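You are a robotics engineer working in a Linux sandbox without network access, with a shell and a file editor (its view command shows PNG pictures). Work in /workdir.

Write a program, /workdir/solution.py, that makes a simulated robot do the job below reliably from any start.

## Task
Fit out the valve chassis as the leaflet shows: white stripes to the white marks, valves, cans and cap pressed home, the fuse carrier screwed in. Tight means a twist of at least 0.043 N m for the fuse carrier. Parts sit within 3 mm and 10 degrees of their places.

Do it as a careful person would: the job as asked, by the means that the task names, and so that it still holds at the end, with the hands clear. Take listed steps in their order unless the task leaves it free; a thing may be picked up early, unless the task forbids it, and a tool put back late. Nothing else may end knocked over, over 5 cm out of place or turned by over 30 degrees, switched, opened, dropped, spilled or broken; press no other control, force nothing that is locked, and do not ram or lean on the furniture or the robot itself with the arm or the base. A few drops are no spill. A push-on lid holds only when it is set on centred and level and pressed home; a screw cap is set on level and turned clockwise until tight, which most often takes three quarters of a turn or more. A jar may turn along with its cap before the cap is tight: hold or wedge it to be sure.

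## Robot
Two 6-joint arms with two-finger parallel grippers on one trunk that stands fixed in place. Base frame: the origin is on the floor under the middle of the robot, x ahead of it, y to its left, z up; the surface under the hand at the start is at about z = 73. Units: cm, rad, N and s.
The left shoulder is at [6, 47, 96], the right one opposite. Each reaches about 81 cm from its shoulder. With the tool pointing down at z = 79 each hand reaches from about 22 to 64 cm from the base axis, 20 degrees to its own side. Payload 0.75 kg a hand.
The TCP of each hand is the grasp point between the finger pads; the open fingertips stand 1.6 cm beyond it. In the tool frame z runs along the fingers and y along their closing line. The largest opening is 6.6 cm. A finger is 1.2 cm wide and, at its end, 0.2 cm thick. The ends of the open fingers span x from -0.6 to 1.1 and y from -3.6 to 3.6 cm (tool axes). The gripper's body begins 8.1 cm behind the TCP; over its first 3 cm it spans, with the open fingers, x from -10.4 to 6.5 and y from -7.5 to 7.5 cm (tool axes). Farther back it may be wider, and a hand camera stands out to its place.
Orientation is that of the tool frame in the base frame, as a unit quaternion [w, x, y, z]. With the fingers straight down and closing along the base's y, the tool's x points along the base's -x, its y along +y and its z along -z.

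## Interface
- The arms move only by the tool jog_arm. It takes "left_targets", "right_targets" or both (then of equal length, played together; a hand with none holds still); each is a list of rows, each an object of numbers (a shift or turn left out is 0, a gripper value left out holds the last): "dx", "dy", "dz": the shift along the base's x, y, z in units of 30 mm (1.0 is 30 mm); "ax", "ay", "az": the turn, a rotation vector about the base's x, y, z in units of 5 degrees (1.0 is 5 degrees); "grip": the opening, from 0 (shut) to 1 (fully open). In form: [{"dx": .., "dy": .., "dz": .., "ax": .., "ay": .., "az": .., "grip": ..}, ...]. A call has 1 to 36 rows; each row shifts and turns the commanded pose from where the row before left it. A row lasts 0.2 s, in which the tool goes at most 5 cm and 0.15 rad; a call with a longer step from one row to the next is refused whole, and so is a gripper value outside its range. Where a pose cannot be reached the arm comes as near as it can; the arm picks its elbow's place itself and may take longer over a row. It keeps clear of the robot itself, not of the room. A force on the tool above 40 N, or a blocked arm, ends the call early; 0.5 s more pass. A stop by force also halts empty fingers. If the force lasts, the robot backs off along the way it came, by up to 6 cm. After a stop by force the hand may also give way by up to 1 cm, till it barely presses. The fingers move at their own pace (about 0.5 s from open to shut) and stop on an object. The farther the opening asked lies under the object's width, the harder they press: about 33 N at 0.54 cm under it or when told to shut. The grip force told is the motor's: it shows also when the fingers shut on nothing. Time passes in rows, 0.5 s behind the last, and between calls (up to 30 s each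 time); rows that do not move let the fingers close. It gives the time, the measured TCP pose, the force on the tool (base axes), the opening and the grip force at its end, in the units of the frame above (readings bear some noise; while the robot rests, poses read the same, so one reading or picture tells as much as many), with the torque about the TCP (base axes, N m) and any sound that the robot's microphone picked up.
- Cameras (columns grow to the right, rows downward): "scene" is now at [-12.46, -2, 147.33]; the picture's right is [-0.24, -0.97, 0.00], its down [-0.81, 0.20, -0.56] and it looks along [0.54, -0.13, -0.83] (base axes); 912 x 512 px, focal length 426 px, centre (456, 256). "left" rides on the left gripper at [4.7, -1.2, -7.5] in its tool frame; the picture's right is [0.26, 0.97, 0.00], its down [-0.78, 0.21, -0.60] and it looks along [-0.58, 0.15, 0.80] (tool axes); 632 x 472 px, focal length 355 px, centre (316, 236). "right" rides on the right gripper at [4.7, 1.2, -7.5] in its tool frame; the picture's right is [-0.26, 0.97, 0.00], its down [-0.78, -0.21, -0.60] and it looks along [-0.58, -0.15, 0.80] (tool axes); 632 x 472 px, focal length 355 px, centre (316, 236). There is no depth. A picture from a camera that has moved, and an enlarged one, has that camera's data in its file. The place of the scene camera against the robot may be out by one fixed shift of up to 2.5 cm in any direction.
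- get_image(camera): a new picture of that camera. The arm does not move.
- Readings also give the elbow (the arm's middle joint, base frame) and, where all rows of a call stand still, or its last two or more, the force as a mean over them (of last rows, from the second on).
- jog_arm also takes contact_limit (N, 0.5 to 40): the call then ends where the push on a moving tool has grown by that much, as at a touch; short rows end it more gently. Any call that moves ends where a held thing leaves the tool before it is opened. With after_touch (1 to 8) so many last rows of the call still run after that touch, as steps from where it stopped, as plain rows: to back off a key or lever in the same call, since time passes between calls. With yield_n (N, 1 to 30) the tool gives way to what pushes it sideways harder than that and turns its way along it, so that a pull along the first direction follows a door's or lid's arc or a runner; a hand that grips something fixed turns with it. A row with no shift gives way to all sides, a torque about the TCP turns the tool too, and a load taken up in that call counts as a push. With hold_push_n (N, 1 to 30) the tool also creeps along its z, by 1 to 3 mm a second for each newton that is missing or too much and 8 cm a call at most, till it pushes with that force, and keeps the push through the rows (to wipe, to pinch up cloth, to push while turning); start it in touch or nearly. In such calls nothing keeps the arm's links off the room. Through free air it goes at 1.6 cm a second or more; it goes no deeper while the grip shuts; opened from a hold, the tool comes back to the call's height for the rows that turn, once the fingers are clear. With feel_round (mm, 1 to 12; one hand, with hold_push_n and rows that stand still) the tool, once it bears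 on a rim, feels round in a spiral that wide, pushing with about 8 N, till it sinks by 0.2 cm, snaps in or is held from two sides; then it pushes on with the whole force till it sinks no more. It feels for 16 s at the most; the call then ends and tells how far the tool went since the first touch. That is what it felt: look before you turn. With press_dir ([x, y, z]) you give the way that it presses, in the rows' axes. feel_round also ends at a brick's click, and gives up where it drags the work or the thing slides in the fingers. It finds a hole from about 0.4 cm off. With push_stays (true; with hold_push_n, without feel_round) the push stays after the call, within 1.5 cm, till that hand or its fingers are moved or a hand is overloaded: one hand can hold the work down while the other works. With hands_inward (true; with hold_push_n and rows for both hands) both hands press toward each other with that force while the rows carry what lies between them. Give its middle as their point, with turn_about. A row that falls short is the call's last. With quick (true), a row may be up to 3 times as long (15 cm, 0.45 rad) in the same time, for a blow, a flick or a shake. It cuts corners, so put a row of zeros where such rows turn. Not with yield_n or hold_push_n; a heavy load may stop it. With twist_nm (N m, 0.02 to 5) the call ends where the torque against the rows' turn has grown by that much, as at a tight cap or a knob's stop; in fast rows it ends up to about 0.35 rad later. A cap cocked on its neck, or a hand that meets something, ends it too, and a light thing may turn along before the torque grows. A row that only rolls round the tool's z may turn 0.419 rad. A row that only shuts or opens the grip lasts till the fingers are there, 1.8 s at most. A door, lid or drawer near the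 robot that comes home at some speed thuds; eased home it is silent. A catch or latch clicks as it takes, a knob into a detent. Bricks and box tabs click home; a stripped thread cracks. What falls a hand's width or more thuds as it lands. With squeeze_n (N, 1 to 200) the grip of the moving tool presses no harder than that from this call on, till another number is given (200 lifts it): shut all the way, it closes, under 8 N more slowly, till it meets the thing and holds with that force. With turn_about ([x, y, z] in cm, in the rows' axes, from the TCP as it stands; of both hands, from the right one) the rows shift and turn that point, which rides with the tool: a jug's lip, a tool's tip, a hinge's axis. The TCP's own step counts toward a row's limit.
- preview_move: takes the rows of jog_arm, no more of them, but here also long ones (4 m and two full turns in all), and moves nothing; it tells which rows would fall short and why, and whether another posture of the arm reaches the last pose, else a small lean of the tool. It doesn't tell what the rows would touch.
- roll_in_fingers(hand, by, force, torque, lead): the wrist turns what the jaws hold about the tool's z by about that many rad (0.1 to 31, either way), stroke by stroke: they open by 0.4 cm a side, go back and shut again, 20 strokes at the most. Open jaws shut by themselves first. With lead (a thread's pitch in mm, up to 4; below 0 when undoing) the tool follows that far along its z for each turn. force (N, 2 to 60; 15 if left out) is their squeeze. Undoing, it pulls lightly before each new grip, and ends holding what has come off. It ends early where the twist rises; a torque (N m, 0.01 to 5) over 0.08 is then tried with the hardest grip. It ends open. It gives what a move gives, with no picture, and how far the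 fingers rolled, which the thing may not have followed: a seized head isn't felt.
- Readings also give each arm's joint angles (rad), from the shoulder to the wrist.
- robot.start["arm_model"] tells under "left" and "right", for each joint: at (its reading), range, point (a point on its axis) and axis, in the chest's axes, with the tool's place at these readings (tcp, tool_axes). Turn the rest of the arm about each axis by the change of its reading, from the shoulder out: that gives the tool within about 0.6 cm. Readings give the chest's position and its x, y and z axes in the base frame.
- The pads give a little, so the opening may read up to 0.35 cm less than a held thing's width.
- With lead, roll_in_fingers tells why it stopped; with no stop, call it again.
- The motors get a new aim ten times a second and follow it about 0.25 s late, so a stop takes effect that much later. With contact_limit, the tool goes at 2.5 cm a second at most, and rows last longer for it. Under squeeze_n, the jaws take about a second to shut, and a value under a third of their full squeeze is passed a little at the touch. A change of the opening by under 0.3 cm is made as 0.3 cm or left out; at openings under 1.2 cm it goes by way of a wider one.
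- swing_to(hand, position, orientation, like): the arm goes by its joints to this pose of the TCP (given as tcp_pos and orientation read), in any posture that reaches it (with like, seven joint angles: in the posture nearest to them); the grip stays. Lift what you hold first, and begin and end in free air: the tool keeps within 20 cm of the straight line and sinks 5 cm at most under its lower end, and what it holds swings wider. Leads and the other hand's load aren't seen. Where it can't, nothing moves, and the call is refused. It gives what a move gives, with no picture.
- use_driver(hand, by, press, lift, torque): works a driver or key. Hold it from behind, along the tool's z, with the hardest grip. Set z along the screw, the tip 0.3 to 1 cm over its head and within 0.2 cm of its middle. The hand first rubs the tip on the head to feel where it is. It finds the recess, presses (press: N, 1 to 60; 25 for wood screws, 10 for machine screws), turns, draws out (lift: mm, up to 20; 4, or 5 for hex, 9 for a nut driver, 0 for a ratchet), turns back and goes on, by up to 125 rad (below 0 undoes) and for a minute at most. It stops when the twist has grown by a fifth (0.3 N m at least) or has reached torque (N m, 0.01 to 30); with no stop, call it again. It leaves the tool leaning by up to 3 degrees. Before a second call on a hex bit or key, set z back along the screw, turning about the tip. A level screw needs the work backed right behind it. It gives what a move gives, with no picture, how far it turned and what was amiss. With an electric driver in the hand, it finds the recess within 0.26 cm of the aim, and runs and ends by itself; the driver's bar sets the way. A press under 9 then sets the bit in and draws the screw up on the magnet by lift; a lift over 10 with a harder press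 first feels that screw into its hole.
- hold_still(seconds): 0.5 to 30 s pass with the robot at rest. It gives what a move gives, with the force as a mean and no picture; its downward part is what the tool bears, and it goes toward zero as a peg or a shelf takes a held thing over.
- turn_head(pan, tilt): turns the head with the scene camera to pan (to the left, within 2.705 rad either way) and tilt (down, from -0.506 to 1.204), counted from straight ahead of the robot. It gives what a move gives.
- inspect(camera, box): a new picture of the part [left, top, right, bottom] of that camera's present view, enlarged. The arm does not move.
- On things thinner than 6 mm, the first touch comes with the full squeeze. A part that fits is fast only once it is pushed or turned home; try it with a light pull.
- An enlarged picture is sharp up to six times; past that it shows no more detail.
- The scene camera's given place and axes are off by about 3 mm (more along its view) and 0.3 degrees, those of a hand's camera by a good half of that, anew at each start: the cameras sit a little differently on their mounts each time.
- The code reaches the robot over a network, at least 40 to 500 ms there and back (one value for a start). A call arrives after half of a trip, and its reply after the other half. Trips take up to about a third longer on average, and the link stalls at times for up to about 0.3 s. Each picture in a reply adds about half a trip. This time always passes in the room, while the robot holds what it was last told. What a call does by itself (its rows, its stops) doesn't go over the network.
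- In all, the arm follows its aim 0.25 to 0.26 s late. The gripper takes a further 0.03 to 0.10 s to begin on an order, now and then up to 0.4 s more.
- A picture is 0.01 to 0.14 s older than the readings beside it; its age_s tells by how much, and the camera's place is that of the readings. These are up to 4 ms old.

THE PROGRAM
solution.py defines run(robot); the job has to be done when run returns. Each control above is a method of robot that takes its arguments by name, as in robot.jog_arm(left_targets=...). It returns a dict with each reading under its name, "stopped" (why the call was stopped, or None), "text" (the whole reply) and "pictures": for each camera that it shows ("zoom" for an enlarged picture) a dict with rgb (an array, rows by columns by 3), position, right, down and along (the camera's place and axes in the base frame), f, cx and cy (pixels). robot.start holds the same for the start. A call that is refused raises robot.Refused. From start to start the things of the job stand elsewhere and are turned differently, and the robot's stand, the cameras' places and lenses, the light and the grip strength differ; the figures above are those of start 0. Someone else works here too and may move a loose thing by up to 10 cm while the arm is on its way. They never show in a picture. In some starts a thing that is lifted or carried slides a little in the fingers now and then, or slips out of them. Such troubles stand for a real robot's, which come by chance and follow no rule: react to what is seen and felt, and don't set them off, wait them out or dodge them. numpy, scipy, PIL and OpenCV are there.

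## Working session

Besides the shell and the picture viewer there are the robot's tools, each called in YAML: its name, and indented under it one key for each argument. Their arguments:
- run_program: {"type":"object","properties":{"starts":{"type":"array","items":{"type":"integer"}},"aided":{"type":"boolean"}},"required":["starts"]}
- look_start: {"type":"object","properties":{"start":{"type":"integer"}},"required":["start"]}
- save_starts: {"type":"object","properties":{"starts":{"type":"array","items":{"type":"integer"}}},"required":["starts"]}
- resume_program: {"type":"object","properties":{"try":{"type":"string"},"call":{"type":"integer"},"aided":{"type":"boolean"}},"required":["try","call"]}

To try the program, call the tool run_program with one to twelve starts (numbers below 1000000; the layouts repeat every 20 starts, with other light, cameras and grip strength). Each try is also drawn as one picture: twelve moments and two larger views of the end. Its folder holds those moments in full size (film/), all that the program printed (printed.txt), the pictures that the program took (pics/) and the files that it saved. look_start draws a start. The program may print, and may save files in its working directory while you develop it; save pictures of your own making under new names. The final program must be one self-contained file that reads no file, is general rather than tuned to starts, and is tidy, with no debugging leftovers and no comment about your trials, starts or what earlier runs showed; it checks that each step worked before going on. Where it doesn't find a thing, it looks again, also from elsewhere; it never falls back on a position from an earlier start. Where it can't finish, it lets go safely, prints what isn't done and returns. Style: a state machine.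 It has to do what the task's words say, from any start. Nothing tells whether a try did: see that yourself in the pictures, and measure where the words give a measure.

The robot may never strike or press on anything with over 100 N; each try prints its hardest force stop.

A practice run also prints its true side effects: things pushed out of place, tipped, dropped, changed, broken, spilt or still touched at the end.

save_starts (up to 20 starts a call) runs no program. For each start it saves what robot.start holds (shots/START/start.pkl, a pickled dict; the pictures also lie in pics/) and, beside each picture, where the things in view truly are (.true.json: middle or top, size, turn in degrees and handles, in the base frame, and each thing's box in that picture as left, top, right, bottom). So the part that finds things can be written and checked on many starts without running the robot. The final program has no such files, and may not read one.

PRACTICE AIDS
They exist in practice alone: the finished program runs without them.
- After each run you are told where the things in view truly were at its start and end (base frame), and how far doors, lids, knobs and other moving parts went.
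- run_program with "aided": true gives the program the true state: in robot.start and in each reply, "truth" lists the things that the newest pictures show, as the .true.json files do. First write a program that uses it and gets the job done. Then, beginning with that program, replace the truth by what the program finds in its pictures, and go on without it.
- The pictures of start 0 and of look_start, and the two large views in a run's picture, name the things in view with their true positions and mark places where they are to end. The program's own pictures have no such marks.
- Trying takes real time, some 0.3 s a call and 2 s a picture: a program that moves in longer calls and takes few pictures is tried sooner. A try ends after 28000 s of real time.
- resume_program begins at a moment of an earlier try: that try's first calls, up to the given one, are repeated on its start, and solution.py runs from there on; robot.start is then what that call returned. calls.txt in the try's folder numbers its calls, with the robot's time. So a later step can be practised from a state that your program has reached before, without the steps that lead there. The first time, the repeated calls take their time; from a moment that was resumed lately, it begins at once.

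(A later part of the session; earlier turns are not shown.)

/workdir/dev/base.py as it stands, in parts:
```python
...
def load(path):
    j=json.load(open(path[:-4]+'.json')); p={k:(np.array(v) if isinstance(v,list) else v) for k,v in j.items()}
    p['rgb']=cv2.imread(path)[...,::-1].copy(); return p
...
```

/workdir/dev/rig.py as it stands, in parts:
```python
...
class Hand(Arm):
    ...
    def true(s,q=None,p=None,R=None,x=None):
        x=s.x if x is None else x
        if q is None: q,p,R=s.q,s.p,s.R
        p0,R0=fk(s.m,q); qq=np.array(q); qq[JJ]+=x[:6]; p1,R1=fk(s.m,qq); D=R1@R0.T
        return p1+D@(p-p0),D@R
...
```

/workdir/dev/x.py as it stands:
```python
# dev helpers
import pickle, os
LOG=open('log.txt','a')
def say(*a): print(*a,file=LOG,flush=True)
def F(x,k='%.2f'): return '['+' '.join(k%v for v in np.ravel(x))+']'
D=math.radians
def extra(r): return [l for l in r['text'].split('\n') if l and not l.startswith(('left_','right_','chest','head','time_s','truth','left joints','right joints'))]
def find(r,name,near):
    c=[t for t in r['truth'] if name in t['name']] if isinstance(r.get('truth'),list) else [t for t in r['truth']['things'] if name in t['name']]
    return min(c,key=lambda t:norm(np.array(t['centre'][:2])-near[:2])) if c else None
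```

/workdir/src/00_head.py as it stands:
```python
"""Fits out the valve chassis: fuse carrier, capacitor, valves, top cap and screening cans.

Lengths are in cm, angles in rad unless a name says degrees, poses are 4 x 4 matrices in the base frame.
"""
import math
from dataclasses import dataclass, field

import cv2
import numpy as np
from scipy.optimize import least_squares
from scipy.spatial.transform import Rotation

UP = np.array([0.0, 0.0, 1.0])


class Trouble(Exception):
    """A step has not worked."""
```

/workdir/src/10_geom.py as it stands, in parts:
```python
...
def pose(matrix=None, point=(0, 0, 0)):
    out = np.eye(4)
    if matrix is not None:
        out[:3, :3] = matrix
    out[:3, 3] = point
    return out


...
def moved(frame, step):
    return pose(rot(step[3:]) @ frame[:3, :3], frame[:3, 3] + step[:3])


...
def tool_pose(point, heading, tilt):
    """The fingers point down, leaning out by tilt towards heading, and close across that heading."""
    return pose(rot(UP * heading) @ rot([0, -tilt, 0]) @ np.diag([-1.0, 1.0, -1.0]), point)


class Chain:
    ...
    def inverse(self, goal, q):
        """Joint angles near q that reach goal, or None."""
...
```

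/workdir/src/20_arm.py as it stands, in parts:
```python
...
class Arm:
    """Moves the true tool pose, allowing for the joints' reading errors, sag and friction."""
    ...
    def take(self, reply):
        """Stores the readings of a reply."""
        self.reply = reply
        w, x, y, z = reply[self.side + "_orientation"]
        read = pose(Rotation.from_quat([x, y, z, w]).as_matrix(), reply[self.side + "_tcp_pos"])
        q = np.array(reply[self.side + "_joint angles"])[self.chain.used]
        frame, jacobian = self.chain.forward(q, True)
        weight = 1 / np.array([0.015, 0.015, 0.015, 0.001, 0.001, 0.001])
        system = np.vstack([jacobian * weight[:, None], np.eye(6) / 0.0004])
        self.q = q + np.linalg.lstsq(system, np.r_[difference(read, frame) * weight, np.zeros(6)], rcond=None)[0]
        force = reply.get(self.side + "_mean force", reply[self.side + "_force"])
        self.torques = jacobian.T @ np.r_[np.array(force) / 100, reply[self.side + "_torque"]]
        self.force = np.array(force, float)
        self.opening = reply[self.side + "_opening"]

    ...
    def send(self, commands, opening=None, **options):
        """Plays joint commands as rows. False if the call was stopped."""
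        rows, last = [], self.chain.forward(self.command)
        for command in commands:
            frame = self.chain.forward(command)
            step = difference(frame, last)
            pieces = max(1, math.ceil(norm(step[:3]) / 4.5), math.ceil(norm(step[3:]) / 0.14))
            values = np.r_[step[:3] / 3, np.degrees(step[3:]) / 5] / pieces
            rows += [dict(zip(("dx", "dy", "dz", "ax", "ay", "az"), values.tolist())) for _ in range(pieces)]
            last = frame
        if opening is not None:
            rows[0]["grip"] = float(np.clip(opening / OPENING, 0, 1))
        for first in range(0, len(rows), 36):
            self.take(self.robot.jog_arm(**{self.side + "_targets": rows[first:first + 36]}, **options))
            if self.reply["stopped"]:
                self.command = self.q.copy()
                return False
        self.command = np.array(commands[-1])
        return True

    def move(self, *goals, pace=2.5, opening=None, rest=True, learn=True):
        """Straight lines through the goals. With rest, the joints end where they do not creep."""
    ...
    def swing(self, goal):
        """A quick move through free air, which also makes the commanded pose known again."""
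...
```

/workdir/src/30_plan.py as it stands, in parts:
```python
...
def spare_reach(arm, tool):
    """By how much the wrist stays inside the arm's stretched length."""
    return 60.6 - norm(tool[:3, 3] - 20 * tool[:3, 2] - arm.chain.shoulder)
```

View /workdir/view/a.png

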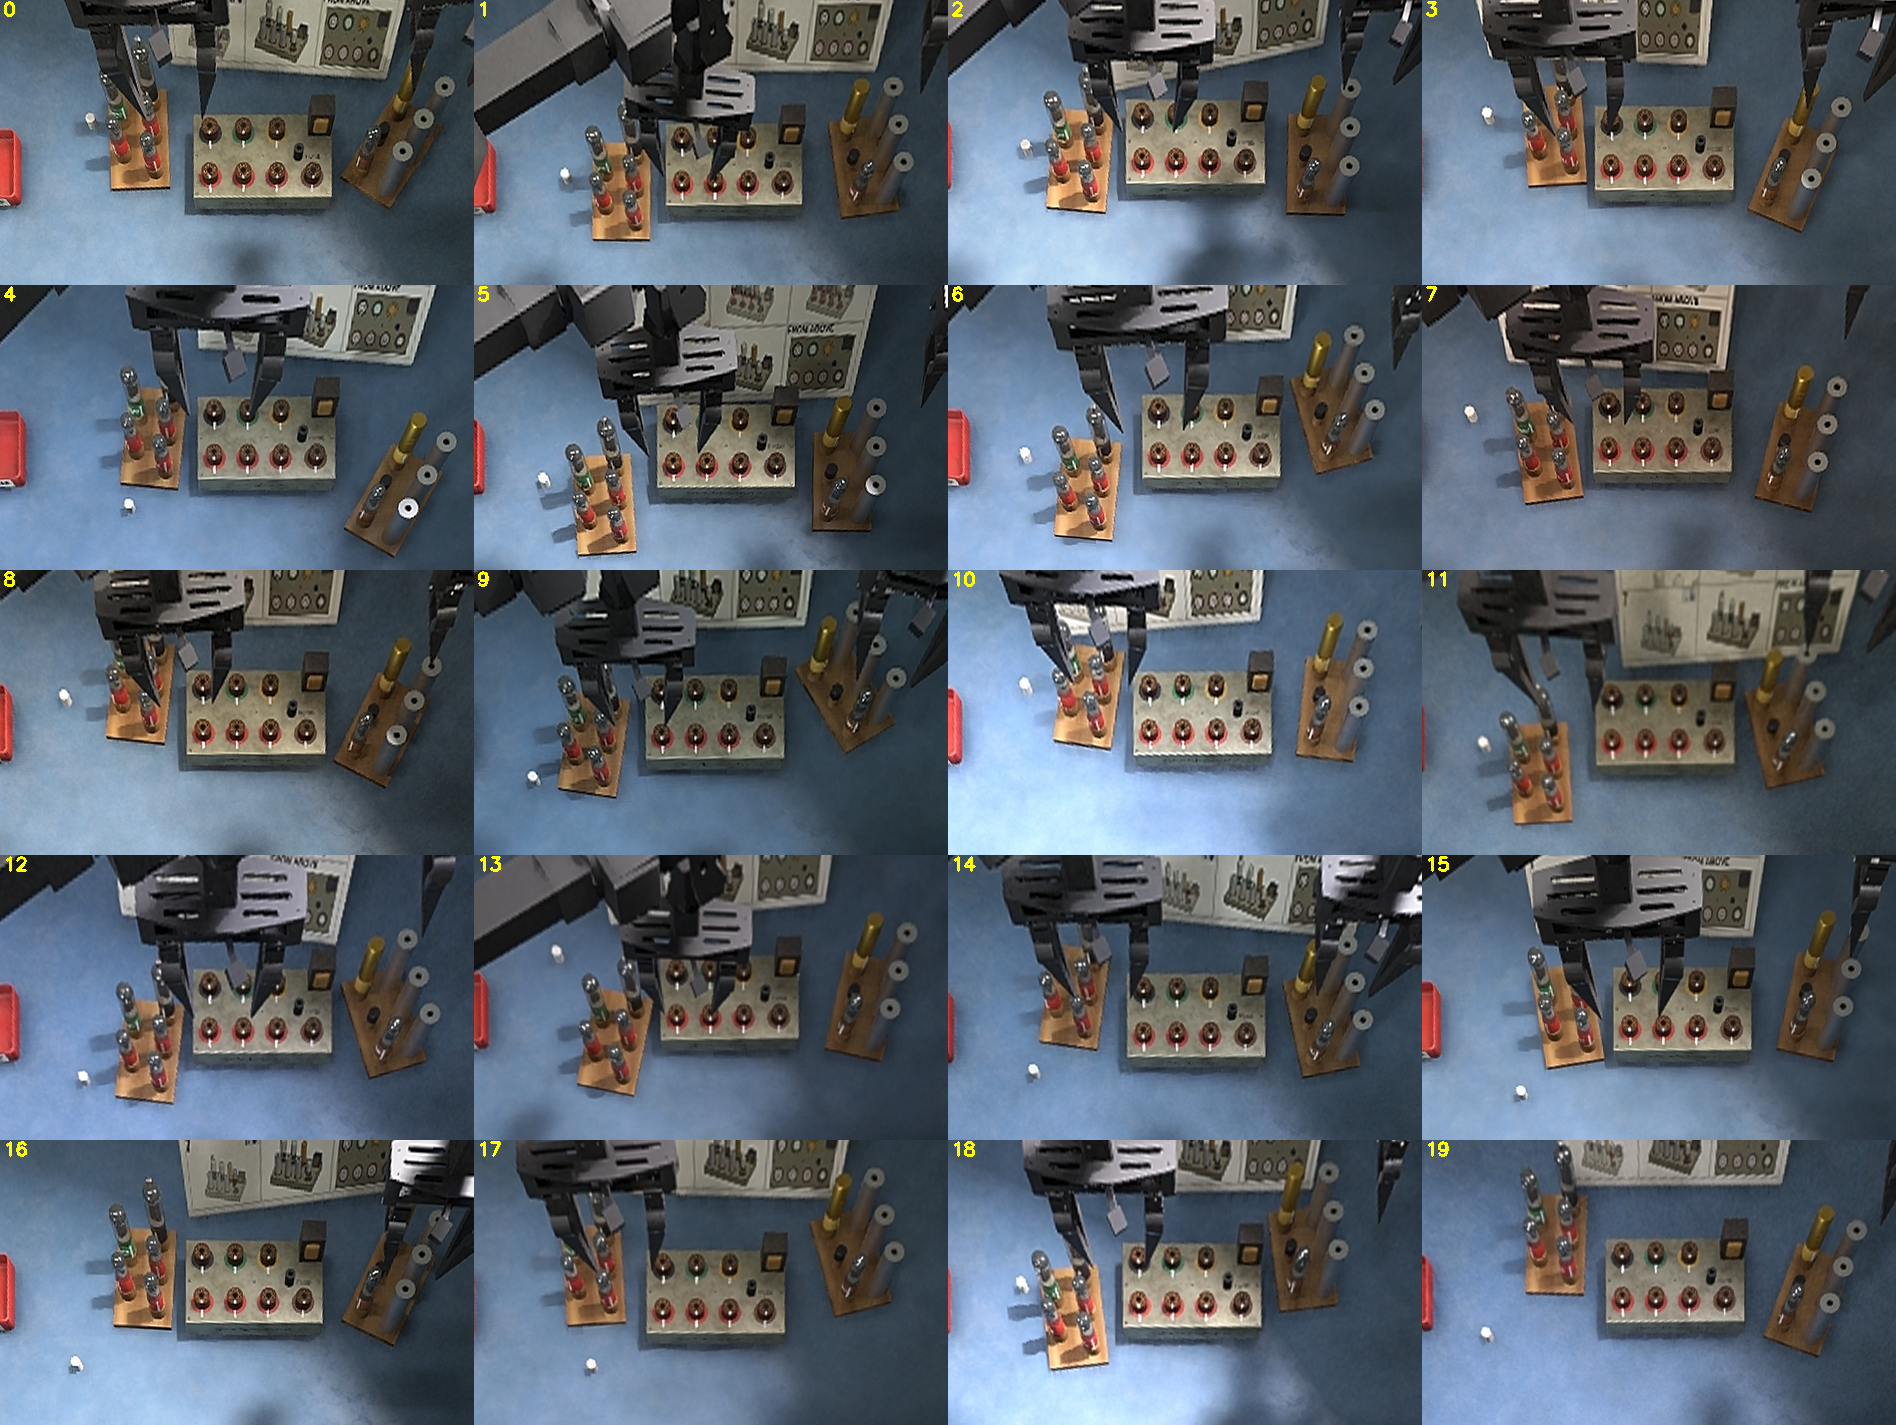

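```bash
cd /workdir/src; cat > /workdir/dev/t3.py <<'E'
def aim(target,heading,tilt,dist):
    T=tool_pose([0,0,0],heading,tilt); R=T[:3,:3]
    return pose(R,np.array(target)-R@np.array([-.33,0,.944])*dist-R@[4.7,0,-7.5])
def run(robot):
    A={s:Arm(robot,s) for s in ('left','right')}; out=[]
    def keep(tag,r,key,a=None):
        p=dict(r['pictures'][key]); p['rgb']=cv2.imencode('.png',p['rgb'])[1]; out.append(dict(tag=tag,pic=p,side=a and a.side,q=a and a.q,opening=a and a.opening,truth=r['truth']))
    park=lambda a: a.swing(tool_pose([34,43*a.sign,98],0,D(10)))
    for a in A.values(): park(a)
    r=robot.turn_head(pan=0.0,tilt=0.87); say(r['text'][:900])
    r=robot.get_image(camera='scene'); keep('scene',r,'scene'); p=r['pictures']['scene']; TR=r
    X=np.array([[x,y,z] for x in (30,70) for y in (-44,42) for z in (73,85)])-p['position']; uv=np.stack([X@p['right'],X@p['down']],1)/(X@p['along'])[:,None]*p['f']+[p['cx'],p['cy']]
    keep('zoom',robot.inspect(camera='scene',box=[int(v) for v in (*uv.min(0),*uv.max(0))]),'zoom')
    C=np.array([52.3,-3,76.4])
    for a in A.values():
        s=-a.sign
        for dx,dy,h,t,d in [(0,-3,25,0,32),(0,0,70,15,24),(0,-4,-15,15,24),(0,6,50,32,24),(2,-5,35,-5,20),(2,2,35,35,20),(0,-3,95,5,22)]:
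            G=aim(C+[dx,dy*s,0],D(h*s),D(t),d); G[2,3]=max(G[2,3],89)
            a.move(G); keep('chassis',robot.get_image(camera=a.side),a.side,a)
        t=find(TR,'small valve stand' if s>0 else 'valve stand',np.array([50,-25*s,0])); P=np.array([*t['centre'][:2],76.])
        for h,t,d in [(30,5,25),(-10,15,22),(65,15,22)]:
            G=aim(P,D(h*s),D(t),d); G[2,3]=max(G[2,3],91)
            a.move(G); keep('stand',robot.get_image(camera=a.side),a.side,a)
        if s<0:
            t=find(TR,'cap',P); G=aim(t['centre'],D(-25),D(10),26); a.move(G); keep('cap',robot.get_image(camera=a.side),a.side,a)
        park(a)
    st={k:v for k,v in robot.start.items() if k!='pictures'}; st['pictures']={k:{a:b for a,b in p.items() if a!='rgb'} for k,p in robot.start['pictures'].items()}
    pickle.dump((st,out),open('log.pkl','wb'))
E
cat 00_head.py 10_geom.py 20_arm.py 30_plan.py ../dev/x.py ../dev/t3.py > ../solution.py
```

```text
(no output)
```

run_program:
  starts: [0,1,11,29,36,45]
  aided: true

```text
start 0: the program crashed; ended at 5 s after 5 calls; force stops 0; side effects: none; picture: runs/015_start0/film.png
truly, at the start (base frame, cm): fuse carrier middle [57.3, -25.7, 75.3], turned 57.0 degrees; black valve middle [64.6, 18.2, 79.2], turned -103.0 degrees; green valve middle [61.2, 24.1, 78.4], turned -43.0 degrees; plug-in capacitor middle [62.7, -29.3, 78.3], turned -88.0 degrees; white top cap middle [61.3, 30.1, 73.8], turned 121.0 degrees; red valve middle [51.6, 17.7, 77.6], turned -63.0 degrees; red valve middle [54.6, 23.8, 77.6], turned -128.0 degrees; red valve middle [58.1, 18.0, 77.6], turned -78.0 degrees; screening can middle [48.4, -27.1, 77.7], turned 57.0 degrees; screening can middle [54.0, -30.8, 77.7], turned 57.0 degrees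; screening can middle [59.6, -34.4, 77.7], turned 57.0 degrees; brown valve middle [51.8, -22.2, 78.1], turned -153.0 degrees; small valve stand middle [55.6, -28.2, 74.2], turned -123.0 degrees; valve chassis middle [52.3, -3.0, 76.7], turned -90.0 degrees; valve stand middle [58.0, 21.0, 74.2], turned -88.0 degrees
truly, at the end (base frame, cm): fuse carrier middle [57.3, -25.7, 75.3], turned 57.0 degrees; black valve middle [64.6, 18.2, 79.2], turned -103.0 degrees; green valve middle [61.2, 24.1, 78.4], turned -43.0 degrees; plug-in capacitor middle [62.7, -29.3, 78.3], turned -88.0 degrees; white top cap middle [61.3, 30.1, 73.8], turned 121.0 degrees; red valve middle [51.6, 17.7, 77.6], turned -63.0 degrees; red valve middle [54.6, 23.8, 77.6], turned -128.0 degrees; red valve middle [58.1, 18.0, 77.6], turned -78.0 degrees; screening can middle [48.4, -27.1, 77.7], turned 57.0 degrees; screening can middle [54.0, -30.8, 77.7], turned 57.0 degrees; screening can middle [59.6, -34.4, 77.7], turned 57.0 degrees; brown valve middle [51.8, -22.2, 78.1], turned -153.0 degrees; scrap tray middle [51.8, 49.0, 74.2], turned -90.0 degrees; new winding middle [47.8, 61.0, 74.7], turned 90.0 degrees; small valve stand middle [55.6, -28.2, 74.2], turned -123.0 degrees; burnt winding middle [57.8, 61.0, 74.7], turned 90.0 degrees
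Traceback (most recent call last):
  File "solution.py", line 321, in run
    a.move(G); keep('chassis',robot.get_image(camera=a.side),a.side,a)
    ~~~~~~^^^
  File "solution.py", line 206, in move
    raise Trouble("a pose is out of the %s arm's reach" % self.side)
<run_path>.Trouble: a pose is out of the left arm's reach

start 1: the program crashed; ended at 7 s after 5 calls; force stops 0; side effects: none; picture: runs/015_start1/film.png
truly, at the start (base frame, cm): fuse carrier middle [53.9, -25.8, 75.3], turned 98.0 degrees; black valve middle [55.8, 16.1, 79.2], turned -105.0 degrees; green valve middle [52.7, 22.1, 78.4], turned -45.0 degrees; plug-in capacitor middle [60.3, -24.9, 78.3], turned -47.0 degrees; white top cap middle [52.2, 29.9, 73.8], turned 100.0 degrees; red valve middle [42.8, 16.2, 77.6], turned -65.0 degrees; red valve middle [46.1, 22.1, 77.6], turned -130.0 degrees; red valve middle [49.3, 16.1, 77.6], turned -80.0 degrees; screening can middle [48.0, -32.6, 77.7], turned 98.0 degrees; screening can middle [54.7, -31.7, 77.7], turned 98.0 degrees; screening can middle [61.3, -30.8, 77.7], turned 98.0 degrees; brown valve middle [47.4, -26.6, 78.1], turned -112.0 degrees; valve chassis middle [52.3, -3.0, 76.7], turned -90.0 degrees; valve stand middle [49.4, 19.1, 74.2], turned -90.0 degrees; small valve stand middle [54.3, -28.7, 74.2], turned -82.0 degrees
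truly, at the end (base frame, cm): fuse carrier middle [53.9, -25.8, 75.3], turned 98.0 degrees; black valve middle [55.8, 16.1, 79.2], turned -105.0 degrees; green valve middle [52.7, 22.1, 78.4], turned -45.0 degrees; plug-in capacitor middle [60.3, -24.9, 78.3], turned -47.0 degrees; white top cap middle [52.2, 29.9, 73.8], turned 100.0 degrees; red valve middle [42.8, 16.2, 77.6], turned -65.0 degrees; red valve middle [46.1, 22.1, 77.6], turned -130.0 degrees; red valve middle [49.3, 16.1, 77.6], turned -80.0 degrees; screening can middle [48.0, -32.6, 77.7], turned 98.0 degrees; screening can middle [54.7, -31.7, 77.7], turned 98.0 degrees; screening can middle [61.3, -30.8, 77.7], turned 98.0 degrees; brown valve middle [47.4, -26.6, 78.1], turned -112.0 degrees; scrap tray middle [51.8, 49.0, 74.2], turned -90.0 degrees; new winding middle [47.8, 61.0, 74.7], turned 90.0 degrees; small valve stand middle [54.3, -28.7, 74.2], turned -82.0 degrees; burnt winding middle [57.8, 61.0, 74.7], turned 90.0 degrees
Traceback (most recent call last):
  File "solution.py", line 321, in run
    a.move(G); keep('chassis',robot.get_image(camera=a.side),a.side,a)
    ~~~~~~^^^
  File "solution.py", line 206, in move
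    raise Trouble("a pose is out of the %s arm's reach" % self.side)
<run_path>.Trouble: a pose is out of the left arm's reach

start 11: the program crashed; ended at 5 s after 5 calls; force stops 0; side effects: none; picture: runs/015_start11/film.png
truly, at the start (base frame, cm): fuse carrier middle [51.6, -23.3, 75.3], turned 103.0 degrees; black valve middle [51.5, 18.6, 79.2], turned -102.0 degrees; green valve middle [48.0, 24.4, 78.4], turned -42.0 degrees; plug-in capacitor middle [57.9, -21.8, 78.3], turned -42.0 degrees; white top cap middle [50.3, 32.1, 73.8], turned 95.0 degrees; red valve middle [38.5, 18.0, 77.6], turned -62.0 degrees; red valve middle [41.4, 24.1, 77.6], turned -127.0 degrees; red valve middle [45.0, 18.3, 77.6], turned -77.0 degrees; screening can middle [46.4, -30.7, 77.7], turned 103.0 degrees; screening can middle [53.0, -29.1, 77.7], turned 103.0 degrees; screening can middle [59.5, -27.6, 77.7], turned 103.0 degrees; brown valve middle [45.3, -24.8, 78.1], turned -107.0 degrees; valve stand middle [44.8, 21.3, 74.2], turned -87.0 degrees; valve chassis middle [52.3, -3.0, 76.7], turned -90.0 degrees; small valve stand middle [52.3, -26.2, 74.2], turned -77.0 degrees
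truly, at the end (base frame, cm): fuse carrier middle [51.6, -23.3, 75.3], turned 103.0 degrees; black valve middle [51.5, 18.6, 79.2], turned -102.0 degrees; green valve middle [48.0, 24.4, 78.4], turned -42.0 degrees; plug-in capacitor middle [57.9, -21.8, 78.3], turned -42.0 degrees; white top cap middle [50.3, 32.1, 73.8], turned 95.0 degrees; red valve middle [38.5, 18.0, 77.6], turned -62.0 degrees; red valve middle [41.4, 24.1, 77.6], turned -127.0 degrees; red valve middle [45.0, 18.3, 77.6], turned -77.0 degrees; screening can middle [46.4, -30.7, 77.7], turned 103.0 degrees; screening can middle [53.0, -29.1, 77.7], turned 103.0 degrees; screening can middle [59.5, -27.6, 77.7], turned 103.0 degrees; brown valve middle [45.3, -24.8, 78.1], turned -107.0 degrees; scrap tray middle [51.8, 49.0, 74.2], turned -90.0 degrees; new winding middle [47.8, 61.0, 74.7], turned 90.0 degrees; valve stand middle [44.8, 21.3, 74.2], turned -87.0 degrees; small valve stand middle [52.3, -26.2, 74.2], turned -77.0 degrees
Traceback (most recent call last):
  File "solution.py", line 321, in run
    a.move(G); keep('chassis',robot.get_image(camera=a.side),a.side,a)
    ~~~~~~^^^
  File "solution.py", line 206, in move
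    raise Trouble("a pose is out of the %s arm's reach" % self.side)
<run_path>.Trouble: a pose is out of the left arm's reach

start 29: the program crashed; ended at 6 s after 5 calls; force stops 0; side effects: none; picture: runs/015_start29/film.png
truly, at the start (base frame, cm): fuse carrier middle [57.1, -25.9, 75.3], turned 121.0 degrees; black valve middle [55.3, 16.4, 79.2], turned -114.0 degrees; green valve middle [53.1, 22.8, 78.4], turned -54.0 degrees; plug-in capacitor middle [62.7, -22.5, 78.3], turned -24.0 degrees; white top cap middle [42.5, 32.0, 73.8], turned 90.0 degrees; red valve middle [42.5, 18.4, 77.6], turned -74.0 degrees; red valve middle [46.6, 23.9, 77.6], turned -139.0 degrees; red valve middle [48.9, 17.4, 77.6], turned -89.0 degrees; screening can middle [54.5, -34.5, 77.7], turned 121.0 degrees; screening can middle [60.2, -31.0, 77.7], turned 121.0 degrees; screening can middle [66.0, -27.6, 77.7], turned 121.0 degrees; brown valve middle [51.6, -29.2, 78.1], turned -89.0 degrees; valve chassis middle [52.3, -3.0, 76.7], turned -90.0 degrees; small valve stand middle [58.7, -28.4, 74.2], turned -59.0 degrees; valve stand middle [49.4, 20.4, 74.2], turned -99.0 degrees
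truly, at the end (base frame, cm): fuse carrier middle [57.1, -25.9, 75.3], turned 121.0 degrees; black valve middle [55.3, 16.4, 79.2], turned -114.0 degrees; green valve middle [53.1, 22.8, 78.4], turned -54.0 degrees; plug-in capacitor middle [62.7, -22.5, 78.3], turned -24.0 degrees; white top cap middle [42.5, 32.0, 73.8], turned 90.0 degrees; red valve middle [42.5, 18.4, 77.6], turned -74.0 degrees; red valve middle [46.6, 23.9, 77.6], turned -139.0 degrees; red valve middle [48.9, 17.4, 77.6], turned -89.0 degrees; screening can middle [54.5, -34.5, 77.7], turned 121.0 degrees; screening can middle [60.2, -31.0, 77.7], turned 121.0 degrees; screening can middle [66.0, -27.6, 77.7], turned 121.0 degrees; brown valve middle [51.6, -29.2, 78.1], turned -89.0 degrees; scrap tray middle [51.8, 49.0, 74.2], turned -90.0 degrees; new winding middle [47.8, 61.0, 74.7], turned 90.0 degrees; valve stand middle [49.4, 20.4, 74.2], turned -99.0 degrees; small valve stand middle [58.7, -28.4, 74.2], turned -59.0 degrees
Traceback (most recent call last):
  File "solution.py", line 321, in run
    a.move(G); keep('chassis',robot.get_image(camera=a.side),a.side,a)
    ~~~~~~^^^
  File "solution.py", line 206, in move
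    raise Trouble("a pose is out of the %s arm's reach" % self.side)
<run_path>.Trouble: a pose is out of the left arm's reach

start 36: the program crashed; ended at 6 s after 5 calls; force stops 0; side effects: none; picture: runs/015_start36/film.png
truly, at the start (base frame, cm): fuse carrier middle [54.9, -26.8, 75.3], turned 64.0 degrees; black valve middle [61.8, 15.0, 79.2], turned -108.0 degrees; green valve middle [58.9, 21.2, 78.4], turned -48.0 degrees; plug-in capacitor middle [60.7, -29.6, 78.3], turned -81.0 degrees; white top cap middle [38.4, 31.6, 73.8], turned 52.0 degrees; red valve middle [48.8, 15.7, 77.6], turned -68.0 degrees; red valve middle [52.3, 21.5, 77.6], turned -133.0 degrees; red valve middle [55.3, 15.4, 77.6], turned -83.0 degrees; screening can middle [46.3, -29.3, 77.7], turned 64.0 degrees; screening can middle [52.3, -32.2, 77.7], turned 64.0 degrees; screening can middle [58.3, -35.1, 77.7], turned 64.0 degrees; brown valve middle [49.0, -24.0, 78.1], turned -146.0 degrees; small valve stand middle [53.6, -29.5, 74.2], turned -116.0 degrees; valve chassis middle [52.3, -3.0, 76.7], turned -90.0 degrees; valve stand middle [55.4, 18.4, 74.2], turned -93.0 degrees
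truly, at the end (base frame, cm): fuse carrier middle [54.9, -26.8, 75.3], turned 64.0 degrees; black valve middle [61.8, 15.0, 79.2], turned -108.0 degrees; green valve middle [58.9, 21.2, 78.4], turned -48.0 degrees; plug-in capacitor middle [60.7, -29.6, 78.3], turned -81.0 degrees; white top cap middle [38.4, 31.6, 73.8], turned 52.0 degrees; red valve middle [48.8, 15.7, 77.6], turned -68.0 degrees; red valve middle [52.3, 21.5, 77.6], turned -133.0 degrees; red valve middle [55.3, 15.4, 77.6], turned -83.0 degrees; screening can middle [46.3, -29.3, 77.7], turned 64.0 degrees; screening can middle [52.3, -32.2, 77.7], turned 64.0 degrees; screening can middle [58.3, -35.1, 77.7], turned 64.0 degrees; brown valve middle [49.0, -24.0, 78.1], turned -146.0 degrees; scrap tray middle [51.8, 49.0, 74.2], turned -90.0 degrees; new winding middle [47.8, 61.0, 74.7], turned 90.0 degrees; small valve stand middle [53.6, -29.5, 74.2], turned -116.0 degrees; valve stand middle [55.4, 18.4, 74.2], turned -93.0 degrees
Traceback (most recent call last):
  File "solution.py", line 321, in run
    a.move(G); keep('chassis',robot.get_image(camera=a.side),a.side,a)
    ~~~~~~^^^
  File "solution.py", line 206, in move
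    raise Trouble("a pose is out of the %s arm's reach" % self.side)
<run_path>.Trouble: a pose is out of the left arm's reach

start 45: the program crashed; ended at 8 s after 5 calls; force stops 0; side effects: none; picture: runs/015_start45/film.png
truly, at the start (base frame, cm): fuse carrier middle [47.7, -22.8, 75.3], turned 89.0 degrees; black valve middle [49.9, 18.1, 79.2], turned -101.0 degrees; green valve middle [46.3, 23.8, 78.4], turned -41.0 degrees; plug-in capacitor middle [54.2, -22.9, 78.3], turned -56.0 degrees; white top cap middle [47.7, 32.2, 73.8], turned 59.0 degrees; red valve middle [36.9, 17.2, 77.6], turned -61.0 degrees; red valve middle [39.7, 23.4, 77.6], turned -126.0 degrees; red valve middle [43.4, 17.6, 77.6], turned -76.0 degrees; screening can middle [41.0, -28.8, 77.7], turned 89.0 degrees; screening can middle [47.7, -28.8, 77.7], turned 89.0 degrees; screening can middle [54.4, -28.9, 77.7], turned 89.0 degrees; brown valve middle [41.2, -22.8, 78.1], turned -121.0 degrees; small valve stand middle [47.7, -25.8, 74.2], turned -91.0 degrees; valve stand middle [43.2, 20.6, 74.2], turned -86.0 degrees; valve chassis middle [52.3, -3.0, 76.7], turned -90.0 degrees; leaflet middle [73.3, -6.4, 86.3], turned -87.0 degrees
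truly, at the end (base frame, cm): fuse carrier middle [47.7, -22.8, 75.3], turned 89.0 degrees; black valve middle [49.9, 18.1, 79.2], turned -101.0 degrees; green valve middle [46.3, 23.8, 78.4], turned -41.0 degrees; plug-in capacitor middle [54.2, -22.9, 78.3], turned -56.0 degrees; white top cap middle [47.7, 32.2, 73.8], turned 59.0 degrees; red valve middle [36.9, 17.2, 77.6], turned -61.0 degrees; red valve middle [39.7, 23.4, 77.6], turned -126.0 degrees; red valve middle [43.4, 17.6, 77.6], turned -76.0 degrees; screening can middle [41.0, -28.8, 77.7], turned 89.0 degrees; screening can middle [47.7, -28.8, 77.7], turned 89.0 degrees; screening can middle [54.4, -28.9, 77.7], turned 89.0 degrees; brown valve middle [41.2, -22.8, 78.1], turned -121.0 degrees; scrap tray middle [51.8, 49.0, 74.2], turned -90.0 degrees; new winding middle [47.8, 61.0, 74.7], turned 90.0 degrees; small valve stand middle [47.7, -25.8, 74.2], turned -91.0 degrees; valve stand middle [43.2, 20.6, 74.2], turned -86.0 degrees
Traceback (most recent call last):
  File "solution.py", line 321, in run
    a.move(G); keep('chassis',robot.get_image(camera=a.side),a.side,a)
    ~~~~~~^^^
  File "solution.py", line 206, in move
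    raise Trouble("a pose is out of the %s arm's reach" % self.side)
<run_path>.Trouble: a pose is out of the left arm's reach
```

```bash
cd /workdir/src; python3 - <<'E'
s=open('/workdir/dev/t3.py').read()
s=s.replace("def run(robot):","""def view(a,target,h,t,d,low):
    while True:
        G=aim(target,D(h),D(t),d); G[2,3]=max(G[2,3],low)
        if spare_reach(a,G)>1.5 or t>45: return G
        t+=3; d-=.3
def run(robot):""")
s=s.replace("G=aim(C+[dx,dy*s,0],D(h*s),D(t),d); G[2,3]=max(G[2,3],89)","G=view(a,C+[dx,dy*s,0],h*s,t,d,89)").replace("G=aim(P,D(h*s),D(t),d); G[2,3]=max(G[2,3],91)","G=view(a,P,h*s,t,d,91)").replace("G=aim(t['centre'],D(-25),D(10),26)","G=view(a,t['centre'],-25,10,26,91)")
s=s.replace("(0,-3,25,0,32)","(0,-3,25,10,29)").replace("(0,-3,95,5,22)","(-2,-5,85,10,21)")
open('/workdir/dev/t3.py','w').write(s)
E
cat 00_head.py 10_geom.py 20_arm.py 30_plan.py ../dev/x.py ../dev/t3.py > ../solution.py
cat > /workdir/dev/mock.py <<'E'
import sys, os, pickle, json, numpy as np, runpy
os.chdir('/tmp'); S=runpy.run_path('/workdir/solution.py'); globals().update(S)
class Mock:
    def __init__(s,n):
        s.start=pickle.load(open(f'/workdir/shots/{n}/start.pkl','rb')); s.r=dict(s.start); s.r['truth']=json.load(open(f'/workdir/shots/{n}/pics/000_scene.true.json'))['things']
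        s.A={k:Arm(s,k) for k in ('left','right')}; s.T={k:a.tool for k,a in s.A.items()}; s.q={k:a.q for k,a in s.A.items()}; s.n=0
    def put(s,k,T,q=None):
        q=s.A[k].chain.inverse(T,s.q[k] if q is None else q); assert q is not None; s.q[k]=q; s.T[k]=T
        x,y,z,w=Rotation.from_matrix(T[:3,:3]).as_quat(); s.r=dict(s.r); s.r.update({k+'_tcp_pos':T[:3,3],k+'_orientation':[w,x,y,z],k+'_joint angles':np.insert(q,2,0)}); return s.r
    def jog_arm(s,**kw):
        for k in s.A:
            for r in kw.get(k+'_targets',[]): s.put(k,moved(s.T[k],np.r_[[3*r.get(a,0) for a in ('dx','dy','dz')],np.radians([5*r.get(a,0) for a in ('ax','ay','az')])]))
            if V and k+'_targets' in kw: print(k,np.round(s.T[k][:3,3],1),np.round(s.q[k],2))
        return s.r
    def swing_to(s,hand,position,orientation,like): return s.put(hand,pose(Rotation.from_quat(np.roll(orientation,-1)).as_matrix(),position),np.delete(like,2))
    def turn_head(s,**k): return s.r
    def get_image(s,**k): return s.r
    def inspect(s,**k): return dict(s.r,pictures={'zoom':s.r['pictures']['scene']})
for i,n in enumerate(sys.argv[1:]): V=i==0; run(Mock(int(n)))
E
python3 ../dev/mock.py 0 1 11 9 16 5
```

```text
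left [44.9  3.4 96.6] [ 0.87  0.75  0.74 -0.07  1.46  0.43]
left [50.   3.5 91.4] [ 0.74  0.88  0.69  0.12  1.32 -0.5 ]
left [43.4 -1.5 89.8] [ 1.07  0.96  0.66 -0.52  1.4   1.39]
left [45.4 -0.8 89.3] [ 0.88  0.66  1.25 -0.01  0.67  0.01]
left [51.3  4.1 89.3] [ 0.77  0.88  0.76 -0.05  1.22  0.17]
left [47.7 -0.4 89.1] [ 0.9   0.69  1.22 -0.27  0.66  0.45]
left [49.9  6.3 89.1] [ 0.71  0.91  0.69  0.12  1.41 -0.79]
left [53.7 23.5 91.8] [ 0.46  0.61  1.15  0.01  1.3  -0.07]
left [52.2 20.  91. ] [ 0.6   0.55  1.29 -0.2   1.12  0.84]
left [55.5 26.4 91. ] [ 0.33  0.56  1.28  0.21  1.13 -0.88]
left [55.2 33.  91. ] [ 0.27  0.48  1.4   0.03  1.09 -0.18]
right [45.  -9.3 96.5] [ 0.79  0.54  1.12 -0.06  1.29  0.37]
right [50.1 -9.5 91.3] [ 0.66  0.68  1.06  0.15  1.16 -0.61]
right [45.6 -5.1 90.9] [ 0.9   0.78  0.9  -0.24  1.36  1.2 ]
right [45.4 -5.2 89.3] [ 0.8   0.51  1.51  0.07  0.56 -0.12]
right [52.1 -9.6 89.2] [ 0.69  0.88  0.74 -0.01  1.4   0.07]
right [47.7 -5.6 89.1] [ 0.82  0.54  1.49 -0.24  0.53  0.38]
right [ 49.9 -12.3  89.1] [ 0.62  0.72  1.05  0.14  1.26 -0.9 ]
right [ 51.3 -30.7  91.8] [ 0.34  0.43  1.45  0.02  1.18 -0.19]
right [ 49.8 -27.2  91. ] [ 0.49  0.36  1.6  -0.19  0.97  0.76]
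right [ 53.1 -33.6  91. ] [ 0.19  0.42  1.51  0.24  1.07 -1.04]Traceback (most recent call last):
  File "/workdir/src/../dev/mock.py", line 19, in <module>
    for i,n in enumerate(sys.argv[1:]): V=i==0; run(Mock(int(n)))
                                                ~~~^^^^^^^^^^^^^^
  File "/workdir/solution.py", line 330, in run
    a.move(G); keep('stand',robot.get_image(camera=a.side),a.side,a)
    ~~~~~~^^^
  File "/workdir/solution.py", line 206, in move
    raise Trouble("a pose is out of the %s arm's reach" % self.side)
<run_path>.Trouble: a pose is out of the left arm's reach
```

```bash
cd /workdir; ls; ls src dev runs; wc -l src/* dev/*; cat src/00_head.py src/10_geom.py
```

```text
dev
pics
runs
shots
solution.py
src
start0
view
dev:
V.pkl
V2.pkl
__pycache__
ba.py
base.py
em.py
em2.py
fr.py
fr2.py
fr3.py
ident.py
mock.py
mont.py
montage.py
rig.py
t1.py
t2.py
t3.py
x.py

runs:
002_start0
003_start0
004_start0
004_start1
004_start22
005_start0
006_start0
007_start0
008_start0
008_start1
009_start0
010_start0
010_start3
011_start0
012_start0
013_start0
014_start0
015_start0
015_start1
015_start11
015_start29
015_start36
015_start45

src:
00_head.py
10_geom.py
20_arm.py
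30_plan.py
       19 src/00_head.py
      107 src/10_geom.py
      136 src/20_arm.py
       30 src/30_plan.py
   295655 dev/V.pkl
   287714 dev/V2.pkl
        0 dev/__pycache__
       21 dev/ba.py
       62 dev/base.py
       11 dev/em.py
       26 dev/em2.py
       10 dev/fr.py
       18 dev/fr2.py
        8 dev/fr3.py
       97 dev/ident.py
       19 dev/mock.py
       16 dev/mont.py
       10 dev/montage.py
       71 dev/rig.py
       44 dev/t1.py
       55 dev/t2.py
       33 dev/t3.py
       10 dev/x.py
   584172 total
"""Fits out the valve chassis: fuse carrier, capacitor, valves, top cap and screening cans.

Lengths are in cm, angles in rad unless a name says degrees, poses are 4 x 4 matrices in the base frame.
"""
import math
from dataclasses import dataclass, field

import cv2
import numpy as np
from scipy.optimize import least_squares
from scipy.spatial.transform import Rotation

UP = np.array([0.0, 0.0, 1.0])


class Trouble(Exception):
    """A step has not worked."""


# ---------------------------------------------------------------- geometry

def rot(vector):
    return cv2.Rodrigues(np.asarray(vector, float))[0]


def rot_log(matrix):
    return Rotation.from_matrix(matrix).as_rotvec()


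def pose(matrix=None, point=(0, 0, 0)):
    out = np.eye(4)
    if matrix is not None:
        out[:3, :3] = matrix
    out[:3, 3] = point
    return out


def upright(point, yaw=0.0):
    return pose(rot(UP * yaw), point)


def small_pose(x):
    return pose(rot(x[3:6]), x[:3])


def invert(frame):
    return pose(frame[:3, :3].T, -frame[:3, :3].T @ frame[:3, 3])


def apply(frame, points):
    return np.asarray(points, float) @ frame[:3, :3].T + frame[:3, 3]


def shifted(frame, shift):
    return pose(frame[:3, :3], frame[:3, 3] + shift)


def difference(goal, frame):
    """Shift and rotation vector, in base axes, that take frame to goal."""
    return np.r_[goal[:3, 3] - frame[:3, 3], rot_log(goal[:3, :3] @ frame[:3, :3].T)]


def moved(frame, step):
    return pose(rot(step[3:]) @ frame[:3, :3], frame[:3, 3] + step[:3])


def yaw_of(frame):
    return math.atan2(frame[1, 0] - frame[0, 1], frame[0, 0] + frame[1, 1])


def lean_of(frame):
    return math.acos(min(1.0, frame[2, 2]))


def wrap(angle):
    return (angle + math.pi) % (2 * math.pi) - math.pi


def norm(vector):
    return float(np.linalg.norm(vector))


def tool_pose(point, heading, tilt):
    """The fingers point down, leaning out by tilt towards heading, and close across that heading."""
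    return pose(rot(UP * heading) @ rot([0, -tilt, 0]) @ np.diag([-1.0, 1.0, -1.0]), point)


class Chain:
    """Kinematics of one arm."""

    def __init__(self, model, chest):
        self.used = [i for i, axis in enumerate(model["axis"]) if any(axis)]
        axes = np.array(model["axis"], float)[self.used] @ chest[:3, :3].T
        self.axes = axes / np.linalg.norm(axes, axis=1, keepdims=True)
        self.points = apply(chest, np.array(model["point"])[self.used])
        self.at = np.array(model["at"])[self.used]
        self.range = np.array(model["range"])[self.used]
        left, _, right = np.linalg.svd(np.array(model["tool_axes"]).T)
        self.home = chest @ pose(left @ right, model["tcp"])
        self.shoulder = self.points[1]

    def forward(self, q, jacobian=False):
        matrix, shift, axes, points = np.eye(3), np.zeros(3), [], []
        for axis, point, angle in zip(self.axes, self.points, q - self.at):
            axes.append(matrix @ axis)
            points.append(matrix @ point + shift)
            matrix = matrix @ rot(axis * angle)
            shift = points[-1] - matrix @ point
        frame = pose(matrix, shift) @ self.home
        if not jacobian:
            return frame
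        return frame, np.hstack([np.cross(axes, frame[:3, 3] - np.array(points)), axes]).T

    def inverse(self, goal, q):
        """Joint angles near q that reach goal, or None."""
        q = np.array(q, float)
        for _ in range(25):
            frame, jacobian = self.forward(q, True)
            error = difference(goal, frame)
            if np.abs(error).max() < 1e-4:
                return q
            step = np.linalg.lstsq(jacobian, error, rcond=None)[0]
            q += step * min(1.0, 0.4 / np.abs(step).max())
        return None

wc: dev/__pycache__: Is a directory
```

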